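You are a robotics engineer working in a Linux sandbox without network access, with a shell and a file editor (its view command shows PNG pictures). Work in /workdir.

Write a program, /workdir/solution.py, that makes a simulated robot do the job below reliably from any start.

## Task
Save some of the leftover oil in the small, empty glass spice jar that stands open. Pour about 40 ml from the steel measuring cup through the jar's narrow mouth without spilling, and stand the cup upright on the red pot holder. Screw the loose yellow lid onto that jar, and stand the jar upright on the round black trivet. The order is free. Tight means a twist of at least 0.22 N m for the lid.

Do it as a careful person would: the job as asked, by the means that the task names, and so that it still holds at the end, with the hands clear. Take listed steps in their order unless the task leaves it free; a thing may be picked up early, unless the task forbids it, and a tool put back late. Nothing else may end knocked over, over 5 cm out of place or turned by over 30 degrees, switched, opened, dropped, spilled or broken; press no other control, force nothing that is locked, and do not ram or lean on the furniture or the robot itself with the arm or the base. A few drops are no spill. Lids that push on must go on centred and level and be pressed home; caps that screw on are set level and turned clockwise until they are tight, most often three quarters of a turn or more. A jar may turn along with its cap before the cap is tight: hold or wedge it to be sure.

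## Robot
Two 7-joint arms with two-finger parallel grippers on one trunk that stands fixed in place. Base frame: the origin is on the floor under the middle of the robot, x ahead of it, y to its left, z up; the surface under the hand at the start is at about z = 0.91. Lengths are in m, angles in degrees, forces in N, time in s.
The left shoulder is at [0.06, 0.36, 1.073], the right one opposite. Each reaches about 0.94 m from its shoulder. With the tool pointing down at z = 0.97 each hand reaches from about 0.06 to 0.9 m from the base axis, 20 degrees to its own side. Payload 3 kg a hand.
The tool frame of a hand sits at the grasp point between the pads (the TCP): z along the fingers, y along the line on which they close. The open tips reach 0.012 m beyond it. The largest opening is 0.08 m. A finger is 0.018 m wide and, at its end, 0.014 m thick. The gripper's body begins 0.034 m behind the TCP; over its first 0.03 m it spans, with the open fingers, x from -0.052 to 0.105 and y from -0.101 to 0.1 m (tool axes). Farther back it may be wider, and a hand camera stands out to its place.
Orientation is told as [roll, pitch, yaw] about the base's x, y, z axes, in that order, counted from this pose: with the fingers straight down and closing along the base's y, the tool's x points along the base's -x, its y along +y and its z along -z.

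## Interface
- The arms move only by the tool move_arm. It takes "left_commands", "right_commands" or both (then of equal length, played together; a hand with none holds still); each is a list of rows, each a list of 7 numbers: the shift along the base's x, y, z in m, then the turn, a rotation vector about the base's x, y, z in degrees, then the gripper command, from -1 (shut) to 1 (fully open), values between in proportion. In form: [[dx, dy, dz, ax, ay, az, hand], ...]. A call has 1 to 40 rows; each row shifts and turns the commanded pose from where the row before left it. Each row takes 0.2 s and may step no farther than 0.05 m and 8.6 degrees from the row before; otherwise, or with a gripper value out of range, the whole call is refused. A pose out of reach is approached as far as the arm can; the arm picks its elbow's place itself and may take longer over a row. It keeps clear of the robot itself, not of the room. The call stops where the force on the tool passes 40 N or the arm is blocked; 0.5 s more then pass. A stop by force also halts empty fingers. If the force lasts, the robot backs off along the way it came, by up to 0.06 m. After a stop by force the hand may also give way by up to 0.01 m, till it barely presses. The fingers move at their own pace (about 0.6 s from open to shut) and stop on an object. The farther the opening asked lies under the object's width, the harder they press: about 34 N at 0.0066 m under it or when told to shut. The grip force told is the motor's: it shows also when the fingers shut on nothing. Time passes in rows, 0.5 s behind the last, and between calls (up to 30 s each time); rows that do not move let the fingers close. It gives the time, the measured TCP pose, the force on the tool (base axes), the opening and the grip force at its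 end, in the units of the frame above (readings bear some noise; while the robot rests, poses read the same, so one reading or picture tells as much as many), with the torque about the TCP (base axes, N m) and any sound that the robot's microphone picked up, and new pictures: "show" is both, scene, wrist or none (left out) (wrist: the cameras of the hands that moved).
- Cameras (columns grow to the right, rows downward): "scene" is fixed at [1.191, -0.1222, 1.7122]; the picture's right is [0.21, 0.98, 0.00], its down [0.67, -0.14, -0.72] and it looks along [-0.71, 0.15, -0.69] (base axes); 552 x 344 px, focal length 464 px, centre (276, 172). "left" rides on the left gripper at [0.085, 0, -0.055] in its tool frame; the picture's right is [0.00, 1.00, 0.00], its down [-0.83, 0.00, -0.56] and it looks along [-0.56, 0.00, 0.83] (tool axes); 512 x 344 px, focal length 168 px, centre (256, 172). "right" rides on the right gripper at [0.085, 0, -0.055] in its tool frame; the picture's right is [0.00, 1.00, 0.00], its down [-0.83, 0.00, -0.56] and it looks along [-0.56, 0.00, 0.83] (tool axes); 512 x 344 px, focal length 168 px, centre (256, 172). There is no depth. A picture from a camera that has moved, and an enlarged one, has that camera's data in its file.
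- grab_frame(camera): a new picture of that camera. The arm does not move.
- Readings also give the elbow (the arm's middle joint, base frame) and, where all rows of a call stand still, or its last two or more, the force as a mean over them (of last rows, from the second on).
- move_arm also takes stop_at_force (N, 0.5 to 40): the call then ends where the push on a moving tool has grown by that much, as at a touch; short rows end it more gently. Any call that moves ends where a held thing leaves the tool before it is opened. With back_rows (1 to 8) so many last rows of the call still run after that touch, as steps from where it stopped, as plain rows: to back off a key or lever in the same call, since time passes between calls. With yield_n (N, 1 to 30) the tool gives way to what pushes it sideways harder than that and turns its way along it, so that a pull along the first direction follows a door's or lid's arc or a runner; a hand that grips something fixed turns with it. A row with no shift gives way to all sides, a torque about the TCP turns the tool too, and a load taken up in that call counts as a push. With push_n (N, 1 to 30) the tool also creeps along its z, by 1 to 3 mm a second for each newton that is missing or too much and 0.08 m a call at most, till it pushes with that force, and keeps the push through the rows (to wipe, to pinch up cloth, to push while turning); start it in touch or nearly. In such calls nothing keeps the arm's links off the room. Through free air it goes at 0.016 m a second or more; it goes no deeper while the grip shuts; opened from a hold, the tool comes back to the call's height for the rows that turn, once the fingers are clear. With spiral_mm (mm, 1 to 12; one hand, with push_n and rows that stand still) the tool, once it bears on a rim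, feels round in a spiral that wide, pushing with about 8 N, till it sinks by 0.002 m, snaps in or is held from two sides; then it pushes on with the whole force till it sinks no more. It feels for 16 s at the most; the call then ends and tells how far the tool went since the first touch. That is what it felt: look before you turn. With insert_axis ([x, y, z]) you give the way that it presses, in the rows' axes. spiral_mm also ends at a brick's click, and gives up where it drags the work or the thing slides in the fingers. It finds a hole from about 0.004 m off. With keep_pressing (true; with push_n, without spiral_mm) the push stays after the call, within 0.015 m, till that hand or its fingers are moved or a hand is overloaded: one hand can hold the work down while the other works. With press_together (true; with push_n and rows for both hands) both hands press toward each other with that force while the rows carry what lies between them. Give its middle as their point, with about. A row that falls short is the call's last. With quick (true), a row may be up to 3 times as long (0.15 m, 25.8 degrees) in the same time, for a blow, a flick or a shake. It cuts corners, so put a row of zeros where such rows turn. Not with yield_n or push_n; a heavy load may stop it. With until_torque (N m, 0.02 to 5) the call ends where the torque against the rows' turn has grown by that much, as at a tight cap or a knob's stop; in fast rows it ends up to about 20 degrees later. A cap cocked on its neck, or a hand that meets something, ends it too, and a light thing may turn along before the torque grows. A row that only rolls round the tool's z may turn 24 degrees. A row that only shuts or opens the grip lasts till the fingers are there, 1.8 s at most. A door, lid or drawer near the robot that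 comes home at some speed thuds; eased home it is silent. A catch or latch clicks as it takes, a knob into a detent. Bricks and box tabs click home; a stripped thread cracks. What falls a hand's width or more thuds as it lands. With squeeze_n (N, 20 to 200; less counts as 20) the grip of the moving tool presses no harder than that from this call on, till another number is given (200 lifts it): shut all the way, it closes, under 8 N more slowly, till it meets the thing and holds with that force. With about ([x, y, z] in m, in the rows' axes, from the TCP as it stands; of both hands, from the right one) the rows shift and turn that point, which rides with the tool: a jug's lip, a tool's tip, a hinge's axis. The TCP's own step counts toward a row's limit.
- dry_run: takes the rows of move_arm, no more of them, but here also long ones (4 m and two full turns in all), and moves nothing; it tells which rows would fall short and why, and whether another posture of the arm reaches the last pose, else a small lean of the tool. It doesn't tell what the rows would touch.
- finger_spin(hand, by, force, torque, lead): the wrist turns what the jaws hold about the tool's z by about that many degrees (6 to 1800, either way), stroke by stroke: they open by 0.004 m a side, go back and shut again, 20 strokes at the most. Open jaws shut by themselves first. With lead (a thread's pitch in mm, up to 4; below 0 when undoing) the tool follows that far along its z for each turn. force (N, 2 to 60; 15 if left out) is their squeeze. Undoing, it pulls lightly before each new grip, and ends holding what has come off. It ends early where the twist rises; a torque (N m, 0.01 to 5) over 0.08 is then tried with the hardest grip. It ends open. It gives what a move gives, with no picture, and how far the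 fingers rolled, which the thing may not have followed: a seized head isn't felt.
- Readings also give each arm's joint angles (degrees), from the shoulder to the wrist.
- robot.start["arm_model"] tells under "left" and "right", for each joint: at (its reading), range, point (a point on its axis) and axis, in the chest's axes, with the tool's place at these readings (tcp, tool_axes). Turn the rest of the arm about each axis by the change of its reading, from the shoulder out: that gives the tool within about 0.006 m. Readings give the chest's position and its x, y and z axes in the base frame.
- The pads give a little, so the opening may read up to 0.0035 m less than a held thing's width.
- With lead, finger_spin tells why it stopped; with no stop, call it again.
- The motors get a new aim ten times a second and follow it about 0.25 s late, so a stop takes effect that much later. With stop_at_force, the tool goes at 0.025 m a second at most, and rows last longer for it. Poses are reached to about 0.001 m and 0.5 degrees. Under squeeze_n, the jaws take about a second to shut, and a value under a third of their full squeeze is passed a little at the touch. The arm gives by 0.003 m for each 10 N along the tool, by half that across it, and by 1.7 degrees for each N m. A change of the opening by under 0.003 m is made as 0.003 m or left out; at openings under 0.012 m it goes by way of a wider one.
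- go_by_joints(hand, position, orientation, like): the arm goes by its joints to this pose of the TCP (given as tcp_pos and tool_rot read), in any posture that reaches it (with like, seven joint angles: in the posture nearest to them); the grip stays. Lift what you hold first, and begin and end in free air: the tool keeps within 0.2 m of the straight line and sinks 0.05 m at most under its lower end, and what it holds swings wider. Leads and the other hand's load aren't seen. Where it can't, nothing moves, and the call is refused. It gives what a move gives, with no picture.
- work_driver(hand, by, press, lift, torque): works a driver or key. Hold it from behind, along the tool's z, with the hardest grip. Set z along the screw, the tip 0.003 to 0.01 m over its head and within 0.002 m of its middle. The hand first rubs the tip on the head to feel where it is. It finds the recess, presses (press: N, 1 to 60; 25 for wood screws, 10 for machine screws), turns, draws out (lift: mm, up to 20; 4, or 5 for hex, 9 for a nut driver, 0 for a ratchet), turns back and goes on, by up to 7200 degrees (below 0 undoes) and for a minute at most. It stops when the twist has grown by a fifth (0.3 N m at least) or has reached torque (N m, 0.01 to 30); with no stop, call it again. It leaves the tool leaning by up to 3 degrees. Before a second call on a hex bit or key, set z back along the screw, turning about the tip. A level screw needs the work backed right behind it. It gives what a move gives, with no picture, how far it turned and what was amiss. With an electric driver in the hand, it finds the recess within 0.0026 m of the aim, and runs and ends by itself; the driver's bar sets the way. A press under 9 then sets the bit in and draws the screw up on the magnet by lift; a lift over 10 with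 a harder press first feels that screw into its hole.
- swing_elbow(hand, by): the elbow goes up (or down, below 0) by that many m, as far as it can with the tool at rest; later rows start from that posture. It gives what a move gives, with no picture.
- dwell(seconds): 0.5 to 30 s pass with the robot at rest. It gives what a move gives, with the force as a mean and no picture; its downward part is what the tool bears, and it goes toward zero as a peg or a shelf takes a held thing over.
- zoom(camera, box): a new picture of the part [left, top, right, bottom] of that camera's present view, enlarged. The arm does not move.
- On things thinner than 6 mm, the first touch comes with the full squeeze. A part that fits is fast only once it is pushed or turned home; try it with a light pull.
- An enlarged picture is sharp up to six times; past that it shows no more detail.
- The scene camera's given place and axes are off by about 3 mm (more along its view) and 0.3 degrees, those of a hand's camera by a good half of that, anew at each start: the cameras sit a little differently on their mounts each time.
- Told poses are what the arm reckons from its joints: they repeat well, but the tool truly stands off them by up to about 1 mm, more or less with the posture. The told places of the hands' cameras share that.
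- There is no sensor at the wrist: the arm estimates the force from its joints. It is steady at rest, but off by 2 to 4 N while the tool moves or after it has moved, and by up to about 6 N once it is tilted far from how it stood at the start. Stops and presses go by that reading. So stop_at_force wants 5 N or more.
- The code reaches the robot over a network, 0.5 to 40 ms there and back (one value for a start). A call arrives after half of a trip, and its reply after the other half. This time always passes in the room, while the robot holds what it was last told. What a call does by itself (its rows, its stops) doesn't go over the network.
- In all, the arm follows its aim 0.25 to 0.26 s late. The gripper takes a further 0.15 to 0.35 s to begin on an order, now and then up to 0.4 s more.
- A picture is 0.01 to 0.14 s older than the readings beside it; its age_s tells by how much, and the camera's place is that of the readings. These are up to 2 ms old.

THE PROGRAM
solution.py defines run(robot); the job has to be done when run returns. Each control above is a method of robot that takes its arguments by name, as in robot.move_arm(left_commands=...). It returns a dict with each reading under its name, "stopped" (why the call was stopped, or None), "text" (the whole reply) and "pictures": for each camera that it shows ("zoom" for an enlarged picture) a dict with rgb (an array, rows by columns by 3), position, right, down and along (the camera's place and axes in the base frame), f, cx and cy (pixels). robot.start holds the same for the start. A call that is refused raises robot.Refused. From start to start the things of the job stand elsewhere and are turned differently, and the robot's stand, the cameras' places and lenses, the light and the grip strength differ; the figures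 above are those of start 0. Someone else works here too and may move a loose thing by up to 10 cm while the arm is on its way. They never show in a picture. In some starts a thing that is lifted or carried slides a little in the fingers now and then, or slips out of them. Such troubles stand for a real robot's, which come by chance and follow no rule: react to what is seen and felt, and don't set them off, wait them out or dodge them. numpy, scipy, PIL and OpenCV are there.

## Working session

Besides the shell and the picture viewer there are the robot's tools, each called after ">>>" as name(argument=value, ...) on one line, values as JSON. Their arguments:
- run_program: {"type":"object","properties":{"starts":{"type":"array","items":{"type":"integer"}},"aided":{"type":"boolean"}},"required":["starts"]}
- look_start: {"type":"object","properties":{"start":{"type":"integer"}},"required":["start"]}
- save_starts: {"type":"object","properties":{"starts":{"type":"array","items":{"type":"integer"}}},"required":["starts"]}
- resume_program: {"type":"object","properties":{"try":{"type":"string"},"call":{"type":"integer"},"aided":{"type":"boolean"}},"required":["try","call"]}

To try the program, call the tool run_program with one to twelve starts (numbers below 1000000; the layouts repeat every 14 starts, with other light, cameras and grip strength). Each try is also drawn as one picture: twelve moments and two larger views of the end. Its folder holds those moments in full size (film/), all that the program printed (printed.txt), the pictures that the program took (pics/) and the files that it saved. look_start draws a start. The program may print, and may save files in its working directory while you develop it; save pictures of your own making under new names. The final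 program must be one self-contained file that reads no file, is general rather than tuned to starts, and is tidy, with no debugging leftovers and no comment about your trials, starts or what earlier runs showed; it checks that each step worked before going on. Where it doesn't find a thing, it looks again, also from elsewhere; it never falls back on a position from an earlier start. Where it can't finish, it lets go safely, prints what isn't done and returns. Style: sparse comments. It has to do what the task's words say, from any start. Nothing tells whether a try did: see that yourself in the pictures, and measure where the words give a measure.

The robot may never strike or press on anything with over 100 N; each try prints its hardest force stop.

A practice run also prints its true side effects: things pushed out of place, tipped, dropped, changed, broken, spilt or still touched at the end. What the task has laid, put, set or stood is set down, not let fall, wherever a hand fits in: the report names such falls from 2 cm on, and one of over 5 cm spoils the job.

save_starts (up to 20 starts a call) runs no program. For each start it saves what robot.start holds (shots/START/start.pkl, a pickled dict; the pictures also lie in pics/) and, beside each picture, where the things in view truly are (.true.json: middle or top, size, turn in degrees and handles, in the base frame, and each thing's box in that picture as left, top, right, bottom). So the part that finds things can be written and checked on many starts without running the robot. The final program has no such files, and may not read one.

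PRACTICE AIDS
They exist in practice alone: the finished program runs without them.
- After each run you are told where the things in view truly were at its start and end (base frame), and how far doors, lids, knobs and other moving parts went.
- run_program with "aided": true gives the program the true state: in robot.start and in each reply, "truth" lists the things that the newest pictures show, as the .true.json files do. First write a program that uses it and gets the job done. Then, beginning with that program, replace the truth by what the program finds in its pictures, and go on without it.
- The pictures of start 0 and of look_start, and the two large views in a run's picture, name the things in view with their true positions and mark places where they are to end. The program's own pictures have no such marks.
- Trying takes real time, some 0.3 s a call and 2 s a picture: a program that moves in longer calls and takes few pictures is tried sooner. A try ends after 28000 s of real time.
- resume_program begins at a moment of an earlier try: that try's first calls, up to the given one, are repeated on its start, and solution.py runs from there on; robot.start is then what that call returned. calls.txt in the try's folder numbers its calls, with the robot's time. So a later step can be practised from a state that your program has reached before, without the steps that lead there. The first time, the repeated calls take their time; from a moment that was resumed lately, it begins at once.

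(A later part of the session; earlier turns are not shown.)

>>> run_program(starts=[14,15,16,17,18,22,23,27], aided=true)

```text
start 14: the program ran to its end; ended at 66 s after 56 calls; force stops 0; side effects: none; picture: runs/035_start14/film.png
truly, at the start (base frame, m): measuring cup middle [0.466, -0.008, 0.936], turned -79.0 degrees; paprika jar middle [0.683, 0.045, 0.96], turned 35.0 degrees; pot holder middle [0.484, -0.272, 0.916], turned -13.0 degrees; trivet top [0.718, 0.281, 0.928], turned 23.0 degrees; lid middle [0.54, -0.43, 1.004], turned 90.0 degrees; lid middle [0.52, 0.12, 0.919], turned 90.0 degrees; oregano jar middle [0.54, -0.43, 0.96], turned 90.0 degrees
truly, at the end (base frame, m): measuring cup middle [0.466, -0.008, 0.936], turned -79.0 degrees; paprika jar middle [0.683, 0.045, 0.96], turned 35.0 degrees; pot holder middle [0.484, -0.272, 0.916], turned -13.0 degrees; trivet top [0.718, 0.281, 0.928], turned 23.0 degrees; lid middle [0.5, -0.75, 1.087], turned 90.0 degrees; lid middle [0.54, -0.43, 1.004], turned 90.0 degrees; pepper mill middle [0.48, -0.65, 1.0], turned 90.0 degrees; salt shaker middle [0.53, -0.57, 0.954], turned 90.0 degrees; oregano jar middle [0.54, -0.43, 0.96], turned 90.0 degrees; hot sauce bottle middle [0.5, -0.75, 1.001], turned 90.0 degrees
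T the hand met something on its way to the lid
0 upside down False [0.52   0.1197 0.91  ]
T the hand met something on its way to the lid
1 upside down False [0.5201 0.1195 0.91  ]

start 15: the program ran to its end; ended at 127 s after 88 calls; force stops 0; side effects: none; picture: runs/035_start15/film.png
truly, at the start (base frame, m): measuring cup middle [0.679, -0.052, 0.936], turned 1.0 degrees; paprika jar middle [0.525, 0.224, 0.96], turned -126.0 degrees; pot holder middle [0.58, -0.29, 0.916], turned 90.0 degrees; trivet top [0.754, 0.271, 0.928], turned 148.0 degrees; trivet middle [0.754, 0.271, 0.919], turned 148.0 degrees; lid middle [0.52, 0.12, 0.919], turned 90.0 degrees; bamboo chopping board middle [0.671, 0.622, 0.915], turned 93.0 degrees
truly, at the end (base frame, m): measuring cup middle [0.681, -0.054, 0.936], turned 2.0 degrees; paprika jar middle [0.525, 0.224, 0.96], turned -126.0 degrees; pot holder middle [0.58, -0.29, 0.916], turned 90.0 degrees; trivet top [0.754, 0.271, 0.928], turned 148.0 degrees; lid middle [0.5, -0.75, 1.087], turned 90.0 degrees; lid middle [0.54, -0.43, 1.004], turned 90.0 degrees; pepper mill middle [0.48, -0.65, 1.0], turned 90.0 degrees; salt shaker middle [0.53, -0.57, 0.954], turned 90.0 degrees; oregano jar middle [0.54, -0.43, 0.96], turned 90.0 degrees; hot sauce bottle middle [0.5, -0.75, 1.001], turned 90.0 degrees
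truly, parts that move: heat dial turns from 0 (shut) to 180 (open) degrees: 0 at the start, 0 to 0 on the way, 0 at the end
T the lid lies upside down
0 upside down True [0.6208 0.0397 0.91  ]
T the hand met something on its way to the lid
1 upside down True [0.6184 0.0403 0.91  ]

start 16: the program ran to its end; ended at 196 s after 117 calls; force stops 0; side effects: none; picture: runs/035_start16/film.png
truly, at the start (base frame, m): measuring cup middle [0.684, -0.072, 0.936], turned -105.0 degrees; paprika jar middle [0.439, -0.032, 0.96], turned 164.0 degrees; pot holder middle [0.58, -0.34, 0.916], turned 90.0 degrees; trivet top [0.703, 0.206, 0.928], turned -98.0 degrees; trivet middle [0.703, 0.206, 0.919], turned -98.0 degrees; lid middle [0.52, 0.07, 0.919], turned 90.0 degrees; lid middle [0.54, -0.48, 1.004], turned 90.0 degrees; oregano jar middle [0.54, -0.48, 0.96], turned 90.0 degrees
truly, at the end (base frame, m): measuring cup middle [0.713, -0.075, 0.936], turned -109.0 degrees; paprika jar middle [0.439, -0.032, 0.96], turned 164.0 degrees; pot holder middle [0.58, -0.34, 0.916], turned 90.0 degrees; trivet top [0.703, 0.206, 0.928], turned -98.0 degrees; lid middle [0.622, -0.018, 0.919], turned -3.0 degrees; trivet middle [0.703, 0.206, 0.919], turned -98.0 degrees; lid middle [0.54, -0.48, 1.004], turned 90.0 degrees; pepper mill middle [0.48, -0.7, 1.0], turned 90.0 degrees; oregano jar middle [0.54, -0.48, 0.96], turned 90.0 degrees; salt shaker middle [0.53, -0.62, 0.954], turned 90.0 degrees
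truly, parts that move: heat dial turns from 0 (shut) to 180 (open) degrees: 0 at the start, 0 to 0 on the way, 0 at the end
T the lid lies upside down
0 upside down True [ 0.6207 -0.0197  0.91  ]
1 upside down False [ 0.6217 -0.0176  0.91  ]

start 17: the program ran to its end; ended at 70 s after 55 calls; force stops 0; side effects: none; picture: runs/035_start17/film.png
truly, at the start (base frame, m): measuring cup middle [0.406, 0.008, 0.936], turned 162.0 degrees; paprika jar middle [0.386, 0.151, 0.96], turned 133.0 degrees; pot holder middle [0.484, -0.213, 0.916], turned -17.0 degrees; trivet top [0.629, 0.232, 0.928], turned -59.0 degrees; lid middle [0.47, 0.12, 0.919], turned 90.0 degrees; trivet middle [0.629, 0.232, 0.919], turned -59.0 degrees; lid middle [0.49, -0.43, 1.004], turned 90.0 degrees; oregano jar middle [0.49, -0.43, 0.96], turned 90.0 degrees; bamboo chopping board middle [0.621, 0.623, 0.915], turned 93.0 degrees
truly, at the end (base frame, m): measuring cup middle [0.406, 0.008, 0.936], turned 162.0 degrees; paprika jar middle [0.386, 0.151, 0.96], turned 133.0 degrees; pot holder middle [0.484, -0.213, 0.916], turned -17.0 degrees; trivet top [0.629, 0.232, 0.928], turned -59.0 degrees; lid middle [0.45, -0.75, 1.087], turned 90.0 degrees; lid middle [0.49, -0.43, 1.004], turned 90.0 degrees; pepper mill middle [0.43, -0.65, 1.0], turned 90.0 degrees; salt shaker middle [0.48, -0.57, 0.954], turned 90.0 degrees; oregano jar middle [0.49, -0.43, 0.96], turned 90.0 degrees; hot sauce bottle middle [0.45, -0.75, 1.001], turned 90.0 degrees
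T the hand met something on its way to the lid
0 upside down False [0.47 0.12 0.91]
T the hand met something on its way to the lid
1 upside down False [0.4698 0.12   0.91  ]

start 18: the program ran to its end; ended at 197 s after 118 calls; force stops 0; side effects: none; picture: runs/035_start18/film.png
truly, at the start (base frame, m): measuring cup middle [0.442, 0.011, 0.936], turned 46.0 degrees; paprika jar middle [0.57, 0.062, 0.96], turned 164.0 degrees; pot holder middle [0.53, -0.24, 0.916], turned 90.0 degrees; trivet top [0.563, 0.347, 0.928], turned -110.0 degrees; trivet middle [0.563, 0.347, 0.919], turned -110.0 degrees; lid middle [0.49, -0.38, 1.004], turned 90.0 degrees
truly, at the end (base frame, m): measuring cup middle [0.442, 0.011, 0.936], turned 46.0 degrees; paprika jar middle [0.57, 0.062, 0.96], turned 164.0 degrees; pot holder middle [0.53, -0.24, 0.916], turned 90.0 degrees; trivet top [0.563, 0.347, 0.928], turned -110.0 degrees; lid middle [0.5, 0.159, 0.919], turned 54.0 degrees; trivet middle [0.563, 0.347, 0.919], turned -110.0 degrees; lid middle [0.45, -0.7, 1.087], turned 90.0 degrees; pepper mill middle [0.43, -0.6, 1.0], turned 90.0 degrees; lid middle [0.49, -0.38, 1.004], turned 90.0 degrees; salt shaker middle [0.48, -0.52, 0.954], turned 90.0 degrees; hot sauce bottle middle [0.45, -0.7, 1.001], turned 90.0 degrees; oregano jar middle [0.49, -0.38, 0.96], turned 90.0 degrees; stoneware crock middle [0.95, -0.05, 1.043], turned -19.0 degrees; slow cooker middle [0.95, -0.05, 0.998], turned -19.0 degrees
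truly, parts that move: heat dial turns from 0 (shut) to 180 (open) degrees: 0 at the start, 0 to 0 on the way, 0 at the end
T the lid lies upside down
0 upside down True [0.5005 0.16   0.91  ]
1 upside down False [0.501  0.1595 0.91  ]

start 22: the program ran to its end; ended at 203 s after 116 calls; force stops 0; side effects: none; picture: runs/035_start22/film.png
truly, at the start (base frame, m): measuring cup middle [0.487, -0.132, 0.936], turned 3.0 degrees; paprika jar middle [0.564, 0.04, 0.96], turned -96.0 degrees; pot holder middle [0.58, -0.29, 0.916], turned 90.0 degrees; trivet top [0.623, 0.274, 0.928], turned 152.0 degrees; trivet middle [0.623, 0.274, 0.919], turned 152.0 degrees; lid middle [0.54, -0.43, 1.004], turned 90.0 degrees; lid middle [0.52, 0.12, 0.919], turned 90.0 degrees; oregano jar middle [0.54, -0.43, 0.96], turned 90.0 degrees
truly, at the end (base frame, m): measuring cup middle [0.487, -0.132, 0.936], turned 3.0 degrees; paprika jar middle [0.564, 0.04, 0.96], turned -96.0 degrees; pot holder middle [0.58, -0.29, 0.916], turned 90.0 degrees; trivet top [0.623, 0.274, 0.928], turned 152.0 degrees; lid middle [0.5, 0.142, 0.919], turned 76.0 degrees; trivet middle [0.623, 0.274, 0.919], turned 152.0 degrees; lid middle [0.5, -0.75, 1.087], turned 90.0 degrees; lid middle [0.54, -0.43, 1.004], turned 90.0 degrees; pepper mill middle [0.48, -0.65, 1.0], turned 90.0 degrees; salt shaker middle [0.53, -0.57, 0.954], turned 90.0 degrees; oregano jar middle [0.54, -0.43, 0.96], turned 90.0 degrees; hot sauce bottle middle [0.5, -0.75, 1.001], turned 90.0 degrees
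truly, parts that move: heat dial turns from 0 (shut) to 180 (open) degrees: 0 at the start, 0 to 0 on the way, 0 at the end
T the lid lies upside down
0 upside down True [0.5013 0.1404 0.91  ]
1 upside down False [0.5001 0.1419 0.91  ]

start 23: the program ran to its end; ended at 200 s after 114 calls; force stops 0; side effects: none; picture: runs/035_start23/film.png
truly, at the start (base frame, m): measuring cup middle [0.441, -0.02, 0.936], turned -75.0 degrees; paprika jar middle [0.553, 0.009, 0.96], turned 10.0 degrees; pot holder middle [0.58, -0.24, 0.916], turned 90.0 degrees; trivet top [0.715, 0.293, 0.928], turned 10.0 degrees; lid middle [0.54, -0.38, 1.004], turned 90.0 degrees; oregano jar middle [0.54, -0.38, 0.96], turned 90.0 degrees; lid middle [0.52, 0.17, 0.919], turned 90.0 degrees; salt shaker middle [0.53, -0.52, 0.954], turned 90.0 degrees; glass lid middle [0.765, -0.47, 0.949], turned 115.0 degrees
truly, at the end (base frame, m): measuring cup middle [0.441, -0.02, 0.936], turned -75.0 degrees; paprika jar middle [0.553, 0.009, 0.96], turned 10.0 degrees; pot holder middle [0.58, -0.24, 0.916], turned 90.0 degrees; trivet top [0.715, 0.293, 0.928], turned 10.0 degrees; lid middle [0.501, 0.159, 0.919], turned 99.0 degrees; trivet middle [0.715, 0.293, 0.919], turned 10.0 degrees; lid middle [0.5, -0.7, 1.087], turned 90.0 degrees; pepper mill middle [0.48, -0.6, 1.0], turned 90.0 degrees; lid middle [0.54, -0.38, 1.004], turned 90.0 degrees; hot sauce bottle middle [0.5, -0.7, 1.001], turned 90.0 degrees; salt shaker middle [0.53, -0.52, 0.954], turned 90.0 degrees; oregano jar middle [0.54, -0.38, 0.96], turned 90.0 degrees
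T the lid lies upside down
0 upside down True [0.5004 0.159  0.91  ]
1 upside down False [0.5001 0.1585 0.91  ]

start 27: the program ran to its end; ended at 195 s after 116 calls; force stops 0; side effects: none; picture: runs/035_start27/film.png
truly, at the start (base frame, m): measuring cup middle [0.485, -0.022, 0.936], turned -90.0 degrees; paprika jar middle [0.629, 0.002, 0.96], turned 162.0 degrees; pot holder middle [0.63, -0.29, 0.916], turned 90.0 degrees; trivet top [0.786, 0.239, 0.928], turned -107.0 degrees; lid middle [0.59, -0.43, 1.004], turned 90.0 degrees; oregano jar middle [0.59, -0.43, 0.96], turned 90.0 degrees; lid middle [0.57, 0.12, 0.919], turned 90.0 degrees
truly, at the end (base frame, m): measuring cup middle [0.485, -0.022, 0.936], turned -90.0 degrees; paprika jar middle [0.629, 0.002, 0.96], turned 162.0 degrees; pot holder middle [0.63, -0.29, 0.916], turned 90.0 degrees; trivet top [0.786, 0.239, 0.928], turned -107.0 degrees; lid middle [0.501, 0.158, 0.919], turned 0.0 degrees; trivet middle [0.786, 0.239, 0.919], turned -107.0 degrees; lid middle [0.55, -0.75, 1.087], turned 90.0 degrees; pepper mill middle [0.53, -0.65, 1.0], turned 90.0 degrees; lid middle [0.59, -0.43, 1.004], turned 90.0 degrees; salt shaker middle [0.58, -0.57, 0.954], turned 90.0 degrees; oregano jar middle [0.59, -0.43, 0.96], turned 90.0 degrees; hot sauce bottle middle [0.55, -0.75, 1.001], turned 90.0 degrees
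T the lid lies upside down
0 upside down True [0.5034 0.1607 0.91  ]
1 upside down False [0.5019 0.1583 0.91  ]
```

```bash
cd /workdir; ls; ls dev dev/parts; wc -l dev/parts/*; cat dev/mk.sh dev/dbg.sh dev/lg.sh dev/ed.py
```

```text
dev
pics
runs
shots
solution.py
start0
dev:
bak
base0.py
col.py
collect.py
cupg.py
dbg.sh
debug.py
ed.py
fing0.py
fing1.py
fing2.py
firstfind.py
jumps.py
kflip.py
kin.py
kpour.py
kpour2.py
lg.sh
meas.py
mk.sh
mv.py
o.txt
ov.py
p_flip.py
p_grip.py
p_perturb.py
p_pour.py
p_q.py
p_rel.py
p_rest.py
p_seat.py
p_twist.py
parts
r.py
sheet.py
sheet0.png
sheet1.png
sheet2.png
sheet3.png
show.py
src.py
t.png
t2.png
tcup.py
tfit.py
tfloor.py
thandle.py
theld.py
theld2.py
theld3.py
theld4.py
theld5.py
theld6.py
theld7.py
theld8.py
thollow.py
tile.py
tjar.py
tjar2.py
tjar3.py
tjar4.py
tlid.py
toil.py
tpad.py
truth.py
tspot.py
tsurvey.py

dev/parts:
10_base.py
20_view.py
30_survey.py
40_fits.py
45_oil.py
50_arm.py
60_bench.py
70_job.py
   81 dev/parts/10_base.py
   97 dev/parts/20_view.py
  100 dev/parts/30_survey.py
  105 dev/parts/40_fits.py
   89 dev/parts/45_oil.py
  237 dev/parts/50_arm.py
   91 dev/parts/60_bench.py
  442 dev/parts/70_job.py
 1242 total
#!/bin/bash
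cd /workdir; cat dev/parts/[0-9]*.py > dev/src.py
#!/bin/bash
cd /workdir; bash dev/mk.sh; cat dev/src.py dev/debug.py $1 > solution.py; python -c "import ast;ast.parse(open('solution.py').read())"
#!/bin/bash
# compact log
sed -E "s/np.float64//g; s/array//g; s/stopped in row ([0-9]+) \([a-z]+ hand\): (.{40})[^[]*/row \1 \2 /; s/([0-9]\.[0-9]{4})[0-9]+/\1/g; s/ +/ /g" /workdir/runs/$1/log.txt
def sub(p, old, new):
    s=open(p).read(); assert s.count(old)==1,(p,old,s.count(old)); open(p,'w').write(s.replace(old,new))
def between(p,a,b,new):
    s=open(p).read(); i=s.index(a); j=s.index(b,i); open(p,'w').write(s[:i]+new+s[j:])
B,V,S,F,O,A,N,J=[f'/workdir/dev/parts/{n}.py' for n in ('10_base','20_view','30_survey','40_fits','45_oil','50_arm','60_bench','70_job')]
```

```bash
cd /workdir; cat dev/parts/10_base.py dev/parts/20_view.py dev/parts/30_survey.py
```

```text
"""Pour 40 ml of oil into the spice jar, cap the jar and put cup and jar in their places.

The right hand works the cup and later holds the jar; the left hand works jar and lid.
Lengths are in m, angles in degrees, volumes in ml.
"""
from contextlib import suppress

import cv2
import numpy as np
from scipy.optimize import brentq
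from scipy.spatial.transform import Rotation

TABLE = 0.91
CLEAR_HEIGHT, SWING_HEIGHT = 0.17, 0.3
UP = np.array([0.0, 0.0, 1.0])

SHOULDER = {"left": np.array([0.06, 0.36]), "right": np.array([0.06, -0.36])}
FINGERS_DOWN = np.diag([-1.0, 1.0, -1.0])
CAMERA_PLACE = np.array([0.085, 0.0, -0.055])
CAMERA_AXES = np.array([[0.0, 1.0, 0.0], [-0.8269, 0.0, -0.5623], [-0.5623, 0.0, 0.8269]])

CUP_RIM_R, CUP_RIM_Z = 0.0399, 0.051
CUP_MOUTH_R, CUP_FLOOR_R, CUP_DEPTH = 0.038, 0.036, 0.05
HANDLE_WIDTH, HANDLE_Z = 0.017, 0.05
JAR_R, JAR_SHOULDER_Z, JAR_TOP_Z = 0.0213, 0.07, 0.1
JAR_BORE_R, JAR_FLOOR_Z = 0.018, 0.0025
LID_R, LID_Z, NECK_R = 0.0193, 0.018, 0.0168
CAP_Z = 0.086
TRIVET_R, TRIVET_Z = 0.09, 0.018
PAD_R, PAD_Z = 0.125, 0.012

CUP_GRIP, CUP_GRIP_Z = 0.054, 0.049
NECK_GRIP_Z, NECK_WIDTH = 0.092, 0.0345
LID_GRIP_Z, LID_WIDTH = 0.0145, 0.0383
BODY_GRIP_Z, BODY_WIDTH = 0.028, 0.0413

PORTION, LEAST_PORTION = 39.5, 34.5
RUN_OFF = 0.0008  # how far under the lip the oil comes to rest
SIGHT_TILT = 30.0  # from here on the hand's camera sees the jar past the cup's lip
NEAR_POUR, FAR_POUR = 0.68, 0.82  # the jar's reach with the handle pointing away from the robot, and toward it
REST_YAW = 75.0
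TWIST = 0.22  # N m
GENTLY = {"step": 0.012, "swing": 3.5}
VICE, VICE_YAW = np.array([0.56, 0.15, 1.13]), 95.0  # where both hands meet to tighten the lid
HANDOVER = np.array([0.56, 0.05, 1.17])


class Trouble(Exception):
    """A step that cannot be finished."""


def require(condition, trouble):
    if not condition:
        raise Trouble(trouble)


def turn(axis, degrees):
    return Rotation.from_rotvec(np.radians(degrees) * np.asarray(axis, float)).as_matrix()


def heading(degrees):
    a = np.radians(degrees)
    return np.stack([np.cos(a), np.sin(a), np.zeros_like(a)], -1)


def bearing(vector):
    return float(np.degrees(np.arctan2(vector[1], vector[0])))


def wrap(degrees):
    return (degrees + 180) % 360 - 180


def above(xy, height):
    return np.array([xy[0], xy[1], TABLE + height])


def apart(a, b):
    return float(np.hypot(a[0] - b[0], a[1] - b[1]))


# ---------------------------------------------------------------- pictures

class View:
    """A picture with its camera; colours are scaled so that the counter is (1, 1, 1)."""

    def __init__(self, picture, position=None, white=(160.0, 160.0, 160.0)):
        self.rgb = picture["rgb"].astype(np.float32) / np.float32(white)
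        self.axes = np.array([picture["right"], picture["down"], picture["along"]], float)
        self.position = np.array(picture["position"] if position is None else position, float)
        self.f = picture["f"]
        self.centre = np.array([picture["cx"], picture["cy"]])

    def project(self, points):
        d = (np.asarray(points) - self.position) @ self.axes.T
        return self.centre + self.f * d[..., :2] / np.maximum(d[..., 2:], 1e-3)

    def sample(self, points, image=None):
        """Values of the image at 3-D points; NaN outside the picture."""
        image = self.rgb if image is None else image
        uv = (self.project(points) - 0.5).astype(np.float32)
        rows = uv.reshape(-1, uv.shape[-2], 2)
        parts = [cv2.remap(image, rows[i:i + 30000], None, cv2.INTER_LINEAR, borderValue=(np.nan,) * 3)
                 for i in range(0, len(rows), 30000)]
        return np.concatenate(parts).reshape(uv.shape[:-1] + image.shape[2:])

    def hide_hand(self):
        """Blank what the hand's own open fingers and body may cover."""
        slope = self.centre + self.f * np.array([
            [-1.6, 1.1], [-1.6, 0.8], [-1.2, 0.74], [-0.62, 0.23], [-0.35, 0.23], [-0.35, 0.58], [-0.66, 0.8],
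            [0.66, 0.8], [0.35, 0.58], [0.35, 0.23], [0.62, 0.23], [1.2, 0.74], [1.6, 0.8], [1.6, 1.1]])
        mask = cv2.fillPoly(np.zeros(self.rgb.shape[:2], np.uint8), [np.int32(slope)], 1)
        self.rgb[mask > 0] = np.nan
        return self

    def hide(self, points):
        """Blank what lies behind the hull of these points."""
        hull = cv2.convexHull(np.int32(np.clip(self.project(points).reshape(-1, 2), -1e4, 1e4)))
        self.rgb[cv2.fillPoly(np.zeros(self.rgb.shape[:2], np.uint8), [hull], 1) > 0] = np.nan
        return self

    @property
    def light(self):
        return np.log(self.rgb.mean(2) + 0.05)

    @property
    def yellow(self):
        r, g, b = np.moveaxis(self.rgb, 2, 0)
        return (np.minimum(r, g) - b) / (g + 0.05)

    @property
    def oily(self):
        return np.log((self.rgb[..., 1] + 0.03) / (self.rgb[..., 2] + 0.03))

    @property
    def copper(self):
        return np.log((self.rgb[..., 0] + 0.03) / (self.rgb[..., 1] + 0.03))

    @property
    def red(self):
        r, g, b = np.moveaxis(self.rgb, 2, 0)
        return (r - np.maximum(g, b)) / (r + 0.05)

    @property
    def edges(self):
        smooth = cv2.GaussianBlur(self.light, (3, 3), 0.6)
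        return np.hypot(cv2.Sobel(smooth, cv2.CV_32F, 1, 0), cv2.Sobel(smooth, cv2.CV_32F, 0, 1)) / 8


def counter_colour(picture):
    view = View(picture, white=(1, 1, 1)).hide_hand()
    spots = np.stack(np.meshgrid(np.linspace(0.45, 0.8, 40), np.linspace(-0.2, 0.3, 40), [TABLE]), -1)
    return np.nanmedian(view.sample(spots.reshape(40, 40, 3)).reshape(-1, 3), axis=0)


def camera_offset(picture, opening):
    """Where a hand camera sits off its drawing, from the edges of the dark finger pads."""
    lines = []
    for s in (-1, 1):
        y = s * (opening / 2 + np.array([0.0091, 0.0075, 0.003, 0.008]))
        lines += [([0.009, y[0], -0.002], [0.009, y[0], 0.009], [0, s, 0]),
                  ([0.006, y[1], -0.0062], [-0.005, y[1], -0.0062], [0, s, 0]),
                  ([0.009, y[2], 0.0094], [0.009, y[3], 0.0094], [0, 0, 1.8])]
    first, last, outward = np.array(lines).transpose(1, 0, 2)[:, :, None]
    points = first + (last - first) * np.linspace(0, 1, 10)[:, None]
    view = View(picture, CAMERA_PLACE)
    view.axes = CAMERA_AXES
    root = np.sqrt(view.rgb.mean(2))
    offset = np.zeros(3)
    for step, n, image, reach in ((7e-4, 9, view.light, 8e-4), (2e-4, 4, root, 5e-4), (5e-5, 4, root, 5e-4)):
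        steps = np.arange(-n, n + 1) * step
        tries = offset + np.stack(np.meshgrid(steps, steps, steps), -1).reshape(-1, 3)
        seen = points - tries[:, None, None]
        rise = (view.sample(seen + reach * outward, image) - view.sample(seen - reach * outward, image)).mean(-1)
        offset = tries[np.argmax((np.sign(rise) * np.sqrt(abs(rise))).sum(1))]
    return offset


# ---------------------------------------------------------------- overview of the counter

CELL = 0.0025
GRID = np.stack(np.meshgrid(np.arange(0.22, 0.98, CELL), np.arange(-0.62, 0.62, CELL), indexing="ij"), -1)


def plan_view(view, image, height):
    return view.sample(np.dstack([GRID, np.full(GRID.shape[:2], TABLE + height)]), image)


def shifted(plan, offset):
    move = np.float32([[1, 0, -offset[1] / CELL], [0, 1, -offset[0] / CELL]])
    return cv2.warpAffine(plan, move, plan.shape[::-1], borderValue=np.nan)


def known_mean(values, share=0.5):
    values = np.asarray(values)
    count = np.isfinite(values).sum(0)
    return np.where(count >= max(1, share * len(values)), np.nansum(values, 0) / np.maximum(count, 1), np.nan)


def band_mean(plan, inner, outer):
    n = int(outer / CELL)
    radius = np.hypot(*np.mgrid[-n:n + 1, -n:n + 1]) * CELL
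    kernel = ((radius >= inner) & (radius <= outer)).astype(np.float32)
    kernel /= kernel.sum()
    known = cv2.filter2D(np.isfinite(plan).astype(np.float32), -1, kernel, borderType=cv2.BORDER_CONSTANT)
    total = cv2.filter2D(np.nan_to_num(plan), -1, kernel, borderType=cv2.BORDER_CONSTANT)
    return np.where(known > 0.6, total / np.maximum(known, 0.1), np.nan).astype(np.float32)


def lid_score(view, base=0.0):
    yellow = np.clip(plan_view(view, view.yellow, base + LID_Z - 0.004), 0, 0.35) / 0.35
    return band_mean(yellow, 0, 0.015) - 2 * band_mean(yellow, 0.03, 0.04)


def cap_score(view):
    return lid_score(view, CAP_Z)


def pad_score(view):
    red = np.clip(plan_view(view, view.red, PAD_Z) * 5 - 1, 0, 1)
    return band_mean(red, 0, 0.1) - band_mean(red, 0.13, 0.15)


def trivet_score(view):
    light = cv2.GaussianBlur(plan_view(view, view.light, TRIVET_Z), (3, 3), 1)
    steps = [shifted(light, (TRIVET_R + 0.007) * u) - shifted(light, (TRIVET_R - 0.005) * u)
             for u in heading(np.arange(0, 360, 12.0))]
    colour = plan_view(view, np.maximum(view.red, view.yellow), TRIVET_Z)
    return known_mean(np.tanh(np.array(steps) / 0.3)) - 2 * band_mean(np.maximum(colour, 0), 0, 0.08)


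def cup_score(view):
    light = plan_view(view, view.light, CUP_RIM_Z)
    dx, dy = cv2.Sobel(light, cv2.CV_32F, 0, 1) / 8, cv2.Sobel(light, cv2.CV_32F, 1, 0) / 8
    rim = []
    for u in heading(np.arange(0, 360, 10.0)):
        across = cv2.dilate(abs(dx * u[0] + dy * u[1]) - 1.5 * abs(dx * u[1] - dy * u[0]), np.ones((2, 2)))
        rim.append(shifted(np.where(np.isfinite(dx), np.tanh(across / 0.04), np.nan), CUP_RIM_R * u + CELL / 2))
    oil = band_mean(np.clip(plan_view(view, view.yellow, CUP_RIM_Z), 0, 0.2) / 0.2, 0, 0.035)
    return 0.8 * known_mean(rim, 0.6) + 0.4 * np.minimum(oil, 0.5)


def jar_score(view):
    """A slim column of glass edges, with plain counter to both sides and no colour in it."""
    edges = view.edges
    plain = np.nanmedian(plan_view(view, edges, 0)[(abs(GRID - [0.62, 0]) < [0.2, 0.3]).all(-1)])
    busy = np.tanh(np.maximum(edges - 2 * plain, 0) / 0.025)
    away = GRID - view.position[:2]
    side = away[..., ::-1] * [1, -1] / np.maximum(np.linalg.norm(away, axis=-1, keepdims=True), 1e-6)
    levels = [band_mean(plan_view(view, busy, h), 0, 0.02) for h in (0.02, 0.055, 0.075, 0.095)]
    beside = [view.sample(np.dstack([GRID + s * side, np.full(GRID.shape[:2], TABLE + h)]), busy)
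              for s in (-0.04, -0.033, 0.033, 0.04) for h in (0.02, 0.04, 0.06, 0.08, 0.1)]
    colour = band_mean(plan_view(view, np.maximum(view.yellow, view.red), 0.095), 0, 0.018)
    column = np.average(levels, 0, [1, 1, 2, 2]) + 0.5 * np.minimum(np.min(levels, 0), 0.4)
    return column - 1.5 * known_mean(beside) - 3 * np.maximum(colour - 0.05, 0)


SCORES = {"lid": lid_score, "cap": cap_score, "pad": pad_score,
          "trivet": trivet_score, "cup": cup_score, "jar": jar_score}


def candidates(name, views, near=None):
    """The likeliest places of a thing within its hand's reach, as (score, xy), on which the views agree."""
    scores = np.array([SCORES[name](view) for view in views])
    seen = np.isfinite(scores).sum(0)
    weakest = np.where(np.isfinite(scores), scores, np.inf).min(0)
    total = np.nan_to_num((known_mean(scores, 0) + weakest) / 2 * np.where(seen > 1, 1, 0.7), nan=-1)
    shoulder = SHOULDER["right" if name in ("cup", "pad") else "left"]
    across, reach = -np.sign(shoulder[1]) * GRID[..., 1], np.linalg.norm(GRID - shoulder, axis=-1)
    total[(GRID[..., 0] < 0.28) | (across > 0.25) | (across < -0.5) | (reach > 0.92)] = -1
    if near is not None:
        total[np.linalg.norm(GRID - near[:2], axis=-1) > 0.13] = -1
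    found = []
    for _ in range(3):
        best = np.unravel_index(np.argmax(total), total.shape)
        found.append((float(total[best]), GRID[best].copy()))
        total[np.linalg.norm(GRID - GRID[best], axis=-1) < 0.05] = -1
    return found
```

```bash
cd /workdir; cat dev/parts/40_fits.py dev/parts/45_oil.py dev/parts/50_arm.py
```

```text
# ---------------------------------------------------------------- close looks

LEVEL = np.eye(3)[:2]
BEARINGS = np.arange(0, 360, 0.5)
RING = heading(np.arange(0, 360, 4.0))
JAR_SHAPE = np.array([[JAR_R, 0.002], [JAR_R, JAR_SHOULDER_Z], [0.018, 0.075], [0.018, 0.081], [NECK_R, 0.083],
                      [NECK_R, 0.097], [0.016, JAR_TOP_Z]])
LID_SHAPE = np.array([[LID_R, 0.0], [LID_R, 0.015], [0.0187, 0.017], [0.017, LID_Z]])
HANDLE_SHAPE = np.array([[0.045, 0.008], [0.075, 0.0084], [0.095, 0.0094], [0.112, 0.0103], [0.117, 0.0095]])


def search(score, centre, reach, step, axes=LEVEL):
    """The best score on a grid around a centre, and where it is."""
    ticks = np.arange(-round(reach / step), round(reach / step) + 1) * step
    tries = centre + np.stack(np.meshgrid(*[ticks] * len(axes)), -1).reshape(-1, len(axes)) @ axes
    scores = np.nan_to_num(np.concatenate([score(part) for part in np.array_split(tries, len(tries) // 2000 + 1)]))
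    return float(scores.max()), tries[np.argmax(scores)]


def contrast(view, image, points, across):
    return view.sample(points + across, image) - view.sample(points - across, image)


def outline(view, shape, foot, lowest=0.0):
    """Points on the outline of an upright round thing, counted from its foot, and their normals."""
    z = np.union1d(shape[:, 1], np.arange(shape[0, 1], shape[-1, 1], 0.005))
    r = np.interp(z, shape[:, 1], shape[:, 0])
    scale = 1 / (view.position[2] - foot[2] - z)
    centres = (foot - view.position)[:2] * scale[:, None]
    flat = centres[:, None] + (r * scale)[:, None, None] * RING[:, :2]
    covered = (np.linalg.norm(flat[:, :, None] - centres, axis=-1) < r * scale * 0.9995).any(-1)
    level, spoke = np.nonzero(~covered & (z >= lowest)[:, None])
    return r[level, None] * RING[spoke] + z[level, None] * UP, RING[spoke]


def shoulder_band(view, foot):
    """Both edges of the dark band on the near side of the jar's shoulder, and their normals."""
    near = RING[RING @ (view.position - foot) > 0]
    return np.r_[JAR_R * near + JAR_SHOULDER_Z * UP, 0.0197 * near + 0.0724 * UP], np.r_[0.55 * near - 0.83 * UP, -near]


def fit_edges(view, image, edges_at, foot, reach, axes=LEVEL):
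    """Where the image rises most evenly across a thing's edges: how well, from 0 to 1, and the foot."""
    def score(feet):
        steps = [contrast(view, image, feet[:, None] + offsets, width * normals) for offsets, normals in edges]
        return np.mean([known_mean(np.tanh(4 * each.T), 0.4) for each in steps], 0)

    for reach, step, width in ((reach, 1e-3, 1e-3), (2e-3, 4e-4, 7e-4), (6e-4, 1e-4, 5e-4)):
        edges = edges_at(foot)
        quality, foot = search(score, foot, reach, step, axes)
    return quality, foot


def fit_jar(view, foot, reach=0.015):
    def edges_at(at):
        return [outline(view, JAR_SHAPE, at, 0.058), shoulder_band(view, at)]

    return fit_edges(view, view.light, edges_at, foot, reach)


def fit_lid(view, foot, reach=0.015, axes=LEVEL):
    return fit_edges(view, -view.yellow, lambda at: [outline(view, LID_SHAPE, at)], foot, reach, axes)


def looks_hollow(view, foot):
    """Whether the lid shows its dark inside."""
    top = foot + LID_Z * UP + 0.0165 * RING
    return np.nanmedian(contrast(view, view.light, top, 0.0015 * RING)) > 0.25


def fit_cup(view, foot, reach=0.015):
    light, rim = view.light, CUP_RIM_R * RING + CUP_RIM_Z * UP

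    def score(feet):
        points = feet[:, None] + rim
        edges = [abs(contrast(view, light, points - inset * RING, 7e-4 * RING)) for inset in (0, 0.0012)]
        return known_mean(np.tanh(sum(edges).T / 0.4))

    return search(score, search(score, foot, reach, 1e-3)[1], 1.5e-3, 2.5e-4)


def handle_scores(view, foot):
    """For each bearing from the cup, how well the handle's sides, root and print are seen there."""
    light = view.light

    def patch(lengths, widths):
        lengths, widths = np.broadcast_arrays(lengths, widths)
        points = np.multiply.outer(lengths, heading(BEARINGS)) + np.multiply.outer(widths, heading(BEARINGS + 90))
        return view.sample(foot + HANDLE_Z * UP + points, light)

    lengths = np.linspace(0.047, 0.116, 36).reshape(9, 4)
    half = np.interp(lengths, *HANDLE_SHAPE.T)
    sides = []
    for s in (-1, 1):
        steps = np.diff([patch(lengths, s * (half + out)).mean(1) for out in (-0.0016, 0, 0.0016)], axis=0)
        sides.append(known_mean(np.tanh(abs(steps).sum(0) / 0.15), 0.3))
    rings, strip = np.arange(0.0415, 0.048, 0.001)[:, None], np.linspace(-0.005, 0.005, 6)
    bend, *beside = (np.ptp(patch(rings, off + strip).mean(1), axis=0) for off in (0, -0.015, 0.015))
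    letters, *blank = (abs(np.diff(patch(np.arange(a, b, 0.0015)[:, None], [-0.002, 0, 0.002]), axis=0)).mean((0, 1))
                       for a, b in ((0.067, 0.098), (0.052, 0.064), (0.102, 0.114)))
    cues = [*sides, np.minimum(*sides), np.tanh((bend - np.minimum(*beside)) / 0.3),
            np.tanh(np.maximum(letters - np.fmax(*blank), 0) / 0.04)]
    return np.nan_to_num(cues).mean(0)


def fit_held_cup(view, place, frame):
    """Quality, the rim's middle and the rotation by which the cup sags, both in the tool's frame.

    A roll about the handle shows at the edge of the copper or glaring floor, once that is clear of the oil.
    """
    light = view.light
    floor = view.copper + np.maximum(light, 0)
    arc, dry = heading(np.arange(-160, 161, 3.0)), heading(np.arange(35, 146, 3.0))

    def score(tries, width, with_floor):
        axes = Rotation.from_rotvec(tries[:, 3:] / -CUP_GRIP).as_matrix() @ frame.T
        middles = place + tries[:, None, :3] @ axes
        rim = contrast(view, light, middles + CUP_RIM_R * arc @ axes, width * arc @ axes)
        total = known_mean(np.tanh(abs(rim).T / 0.3))
        if with_floor:
            edge = middles + ((CUP_FLOOR_R - 5e-4) * dry + CUP_DEPTH * UP) @ axes
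            total -= 0.5 * known_mean(np.tanh(contrast(view, floor, edge, 0.001 * dry @ axes).T / 0.3))
        return total

    roll = [3] if frame[2, 1] > 0.45 else []
    free = [0, 1, 2, 4] + roll
    best = np.array([CUP_GRIP, 0, CUP_GRIP_Z - CUP_RIM_Z, 0, -0.011, 0])
    for reach, step, width, loose in ((0.019, 5e-4, 5e-4, [0, 4]), (0.004, 8e-4, 5e-4, free[:4]),
                                      (0.008, 2e-4, 3e-4, roll), (0.0012, 4e-4, 3e-4, free), (2e-4, 1e-4, 3e-4, free)):
        if loose:
            best = search(lambda tries: score(tries, width, 3 in loose), best, reach, step, np.eye(6)[loose])[1]
    sag = np.degrees(best[3:] / CUP_GRIP)
    return float(score(best[None], 3e-4, False)[0]), turn(sag, 1) @ best[:3], sag


# ---------------------------------------------------------------- oil
# The cup's frame has its origin in the middle of the rim and its z toward the floor.

def wall_radius(depth):
    return np.interp(depth, [0, CUP_DEPTH], [CUP_MOUTH_R, CUP_FLOOR_R])


def oil_below(up, level):
    depths = (np.arange(100) + 0.5) * CUP_DEPTH / 100
    radii = wall_radius(depths)
    cut = np.clip((level - up[2] * depths) / (np.hypot(up[0], up[1]) + 1e-9) / radii, -1, 1)
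    return 1e6 * CUP_DEPTH * np.mean(radii ** 2 * (np.pi - np.arccos(cut) + cut * np.sqrt(1 - cut ** 2)))


def oil_kept(tilt):
    up = turn([1, 0, 0], tilt) @ -UP
    return oil_below(up, -CUP_MOUTH_R * up[1] - RUN_OFF)


def tilt_keeping(volume):
    return brentq(lambda tilt: oil_kept(tilt) - np.clip(volume, 0.5, 190), 1, 90)


def fit_cup_oil(view, middle, axes):
    """Quality and volume of the oil in the tilted cup, from its shore line on wall and floor."""
    oily, up = view.oily, axes[2]
    slope = np.hypot(up[0], up[1])
    uphill = up * [1, 1, 0] / slope
    spokes = RING[RING @ uphill < -0.1]
    climbs = up - (spokes @ up)[:, None] * spokes
    chord = np.outer(np.arange(-14, 15) * 0.0025, np.cross(UP, uphill))
    across = np.r_[climbs / np.linalg.norm(climbs, axis=1, keepdims=True), np.tile(uphill, (len(chord), 1))]

    def score(level):
        depths = (level - CUP_MOUTH_R * spokes @ up) / (up[2] + (CUP_FLOOR_R - CUP_MOUTH_R) / CUP_DEPTH * spokes @ up)
        wall = wall_radius(depths)[:, None] * spokes + depths[:, None] * UP
        floor = chord + (level - up[2] * CUP_DEPTH) / slope * uphill
        inside = np.r_[(depths > 0.001) & (depths < CUP_DEPTH - 0.003),
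                       np.linalg.norm(floor, axis=1) < CUP_FLOOR_R - 0.003]
        steps = contrast(view, oily, middle + np.r_[wall, floor + CUP_DEPTH * UP] @ axes.T, 0.0012 * across @ axes.T)
        return -np.nansum(np.tanh(steps[inside] / 0.3)) / (inside.sum() + 15)

    levels = np.arange(up[2] * CUP_DEPTH - slope * CUP_FLOOR_R + 0.008, -0.005, 2e-4)
    scores = np.convolve([score(level) for level in levels], [0.25, 0.5, 0.25], "same")
    return float(scores.max()), oil_below(up, levels[np.argmax(scores)])


def fit_jar_oil(view, foot):
    """Quality and volume of the oil in the jar, from how large its surface looks from above."""
    blue = np.log(view.rgb[..., 2] + 0.05)

    def score(middles):
        return known_mean(np.tanh(contrast(view, blue, middles[:, None] + JAR_BORE_R * RING, 3e-4 * RING).T / 0.5), 0.4)

    fits = [(*search(score, foot + level * UP, 0.002, 2.5e-4), level) for level in np.arange(JAR_FLOOR_Z, 0.054, 5e-4)]
    quality, _, level = max(fits, key=lambda fit: fit[0])
    return quality, 1e6 * np.pi * JAR_BORE_R ** 2 * (level - JAR_FLOOR_Z)


# ---------------------------------------------------------------- arms

def orientation(yaw, lean=(0, 0, 0)):
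    """Fingers down, turned by yaw, then leant by a level rotation vector."""
    return turn(lean, 1) @ turn(UP, yaw) @ FINGERS_DOWN


def lean_toward(direction, degrees):
    """The lean that swings the finger tips toward a level direction."""
    return degrees * heading(direction - 90.0)


def rows_between(poses, grip):
    """Rows through poses; the robot takes them to 0.1 mm and 0.01 degrees, so remainders are carried on."""
    (place, frame), rows = poses[0], []
    for next_place, next_frame in poses[1:]:
        step = np.round(next_place - place, 4)
        swing = np.round(Rotation.from_matrix(next_frame @ frame.T).as_rotvec(degrees=True), 2)
        place, frame = place + step, turn(swing, 1) @ frame
        rows.append([*step.tolist(), *swing.tolist(), grip])
    return rows


def side_way(point, direction, yaw):
    """Goals that turn a hand level and bring it to a point from the side."""
    along, level = heading(direction), lean_toward(direction, 90)
    return [(point - back * along + up * UP, yaw, share * level)
            for back, up, share in ((0.3, 0.14, 0), (0.16, 0.05, 1), (0.06, 0, 1), (0, 0, 1))]


def hand_gap(place, yaw, point):
    """How far a point lies outside the plan of the hand's body."""
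    x, y = (orientation(yaw).T @ (above(point, 0) - above(place, 0)))[:2]
    return float(np.hypot(max(0, -0.052 - x, x - 0.105), max(0, abs(y) - 0.101)))


class Arm:
    def __init__(self, robot, side, readings):
        self.robot, self.side, self.readings = robot, side, readings
        self.sign = 1 if side == "left" else -1
        self.grip = 1.0
        self.mount = CAMERA_PLACE
        self.white = (160.0, 160.0, 160.0)

    def read(self, name):
        return np.array(self.readings[f"{self.side}_{name}"])

    @property
    def place(self):
        return self.read("tcp_pos")

    @property
    def frame(self):
        return Rotation.from_euler("xyz", self.read("tool_rot"), degrees=True).as_matrix() @ FINGERS_DOWN

    @property
    def lean(self):
        along = self.frame[:, 2]
        return lean_toward(bearing(along), np.degrees(np.arccos(np.clip(-along[2], -1, 1))))

    @property
    def yaw(self):
        """Counted through whole turns, as the last joint stands."""
        twist = bearing(-(turn(self.lean, -1) @ self.frame)[:, 0])
        rough = self.outward(self.place) + self.sign * self.read("joint angles")[6]
        return rough + wrap(twist - rough)

    def outward(self, place):
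        return bearing(place[:2] - SHOULDER[self.side])

    def middle_yaw(self, place):
        return self.outward(place) - 45 * self.sign

    def easy_yaw(self, place):
        return float(np.clip(self.yaw, self.middle_yaw(place) - 115, self.middle_yaw(place) + 115))

    def reach(self, place):
        return apart(place, SHOULDER[self.side])

    def drawn_in(self, place):
        return place - max(0, self.reach(place) - 0.69) * heading(self.outward(place))

    def call(self, control, **arguments):
        try:
            reply = getattr(self.robot, control)(**arguments)
        except self.robot.Refused as refusal:
            raise Trouble(f"{control} was refused: {refusal}") from refusal
        self.readings.update(reply)
        return reply

    def play(self, rows, **options):
        for first in range(0, len(rows), 40):
            reply = self.call("move_arm", **{f"{self.side}_commands": rows[first:first + 40]}, **options)
            if reply["stopped"]:
                break
        return reply

    def route(self, goals, step, swing):
        """Poses from here through goals of (place, yaw, lean), no more than a step and a swing apart."""
        now = (self.place, self.yaw, self.lean)
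        poses = [(self.place, self.frame)]
        for goal in goals:
            change = [np.asarray(b, float) - a for a, b in zip(now, goal)]
            turning = np.hypot(change[1], np.linalg.norm(change[2]))
            count = int(max(1, np.ceil(np.linalg.norm(change[0]) / step), np.ceil(turning / swing)))
            for share in np.arange(1, count + 1) / count:
                place, yaw, lean = (a + share * d for a, d in zip(now, change))
                poses.append((place, orientation(yaw, lean)))
            now = [np.asarray(b, float) for b in goal]
        return poses

    def follow(self, poses):
        """Ease into the first of the poses, then go through them."""
        place, frame = poses[0]
        swing = Rotation.from_matrix(frame @ self.frame.T).as_rotvec(degrees=True)
        lead_in = [(self.place + share * (place - self.place), turn(swing, share) @ self.frame)
                   for share in np.arange(4) / 4]
        return self.play(rows_between(lead_in + poses, self.grip))

    def go(self, place=None, yaw=None, lean=(0, 0, 0), step=0.035, swing=7.0, **options):
        goal = (self.place if place is None else place, self.yaw if yaw is None else yaw, lean)
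        return self.play(rows_between(self.route([goal], step, swing), self.grip), **options)

    def move(self, place=None, yaw=None, lean=(0, 0, 0), **options):
        """A move through free air that has to arrive."""
        place, yaw = self.place if place is None else place, self.yaw if yaw is None else yaw
        for _ in range(3):
            stopped = self.go(place, yaw, lean, **options)["stopped"]
            if stopped:
                raise Trouble(stopped.split(";")[0])
            if np.linalg.norm(self.place - place) < 0.002:
                return
        require(np.linalg.norm(self.place - place) < 0.006 and abs(self.yaw - yaw) < 3,
                f"the {self.side} hand did not get where it should")

    def rise(self, height, **options):
        if self.place[2] < TABLE + height - 0.005:
            self.move(above(self.place, height), lean=self.lean, **options)

    def swing(self, place, yaw):
        """Go high up by the joints; on a straight way the shoulder may flip over and run into its stop."""
        outward = self.outward(place)
        posture = [-self.sign * outward, 0, 0, 100, 0, 85, self.sign * (yaw - outward)]
        first, last = (self.drawn_in(above(each, max(SWING_HEIGHT, each[2] - TABLE))) for each in (self.place, place))
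        if first[2] > self.place[2] + 0.005:
            self.move(first, lean=self.lean)
        with suppress(Trouble):
            self.call("go_by_joints", hand=self.side, position=last.tolist(),
                      orientation=[0, 0, float(wrap(yaw))], like=[float(angle) for angle in posture])

    def travel(self, place, yaw, lean=(0, 0, 0), **options):
        """Up, across and down, over everything on the counter."""
        self.rise(CLEAR_HEIGHT, **options)
        if self.grip > 0 and (apart(self.place, place) > 0.2 or abs(self.read("joint angles")[2]) > 60):
            self.swing(place, yaw)
        if place[2] < TABLE + CLEAR_HEIGHT:
            self.move(above(place, CLEAR_HEIGHT), yaw, lean, **options)
        self.move(place, yaw, lean, **options)

    def park(self):
        place = np.array([0.33, 0.52 * self.sign, 1.3])
        if np.linalg.norm(self.place - place) > 0.02:
            self.travel(place, self.easy_yaw(place))

    def hover(self, point, height, nadir=False):
        """Stand over a point with the fingers or, for nadir, with the camera."""
        yaw = self.outward(point) - 160 * self.sign if nadir and self.reach(point) > 0.6 else self.easy_yaw(point)
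        self.travel(self.drawn_in(point + height * UP + nadir * CAMERA_PLACE[0] * heading(yaw)), yaw)

    def approach(self, way):
        for goal in way[1:-1]:
            self.move(*goal)
        require(not self.go(*way[-1], step=0.005, stop_at_force=8)["stopped"], f"the {self.side} hand met something")

    def withdraw(self, way):
        self.open_to(0.08)
        for goal in way[-2::-1]:
            self.go(*goal)

    def lower(self, z, force=7):
        """Down to z or to a touch; True if nothing was touched."""
        return not self.shift((z - self.place[2]) * UP, step=0.005, stop_at_force=force)["stopped"]

    def roll(self, degrees, step, **options):
        count = int(np.ceil(abs(degrees) / step))
        return self.play([[0, 0, 0, 0, 0, float(degrees / count), self.grip]] * count, **options)

    def shift(self, by, step=0.01, **options):
        count = int(max(1, np.ceil(np.linalg.norm(by) / step)))
        poses = [(place, FINGERS_DOWN) for place in np.linspace(np.zeros(3), by, count + 1)]
        return self.play(rows_between(poses, self.grip), **options)

    def open_to(self, opening):
        """A hold is eased first, since a thing may cling to an opening finger."""
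        eased = [float(self.read("width")) + 0.006] if self.grip < 0 < opening else []
        for width in (*eased, opening):
            self.grip = float(np.clip(width / 0.04 - 1, -1, 1))
            self.shift(np.zeros(3))

    def release(self):
        self.open_to(0.08)
        if self.place[2] < TABLE + CLEAR_HEIGHT:
            self.shift(-0.05 * self.frame[:, 2])

    def holds(self, width):
        return self.grip < 0 and abs(float(self.read("width")) - width) < 0.003

    def view_of(self, picture):
        axes = np.array([picture["right"], picture["down"], picture["along"]])
        return View(picture, self.place + axes.T @ CAMERA_AXES @ self.mount, self.white)

    def picture(self, camera):
        return self.call("grab_frame", camera=camera)["pictures"][camera]

    def look(self, point=None, radius=None):
        """A picture; given a point, enlarged to show that radius around it."""
        self.call("dwell", seconds=0.5)
        if point is None:
            return self.view_of(self.picture(self.side))
        seen = CAMERA_AXES @ (self.frame.T @ (point - self.place) - self.mount)
        corners = seen + radius * heading(np.arange(0, 360, 30.0)) @ self.frame @ CAMERA_AXES.T
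        lens = self.robot.start["pictures"][self.side]
        size = np.array(lens["rgb"].shape[1::-1])
        uv = [lens["cx"], lens["cy"]] + lens["f"] * corners[:, :2] / np.maximum(corners[:, 2:], 0.01)
        half = np.clip(np.ptp(uv, axis=0) / 2, size / 12, size / 2)
        middle = np.clip((uv.min(0) + uv.max(0)) / 2, half, size - half)
        box = np.clip([*(middle - half), *(middle + half)], 0, [*size, *size])
        return self.view_of(self.call("zoom", camera=self.side, box=box.tolist())["pictures"]["zoom"])

    def calibrate(self):
        self.call("dwell", seconds=0.5)
        picture = self.picture(self.side)
        self.mount = CAMERA_PLACE + camera_offset(picture, float(self.read("width")))
        self.white = counter_colour(picture)
        return self.view_of(picture).hide_hand()
```

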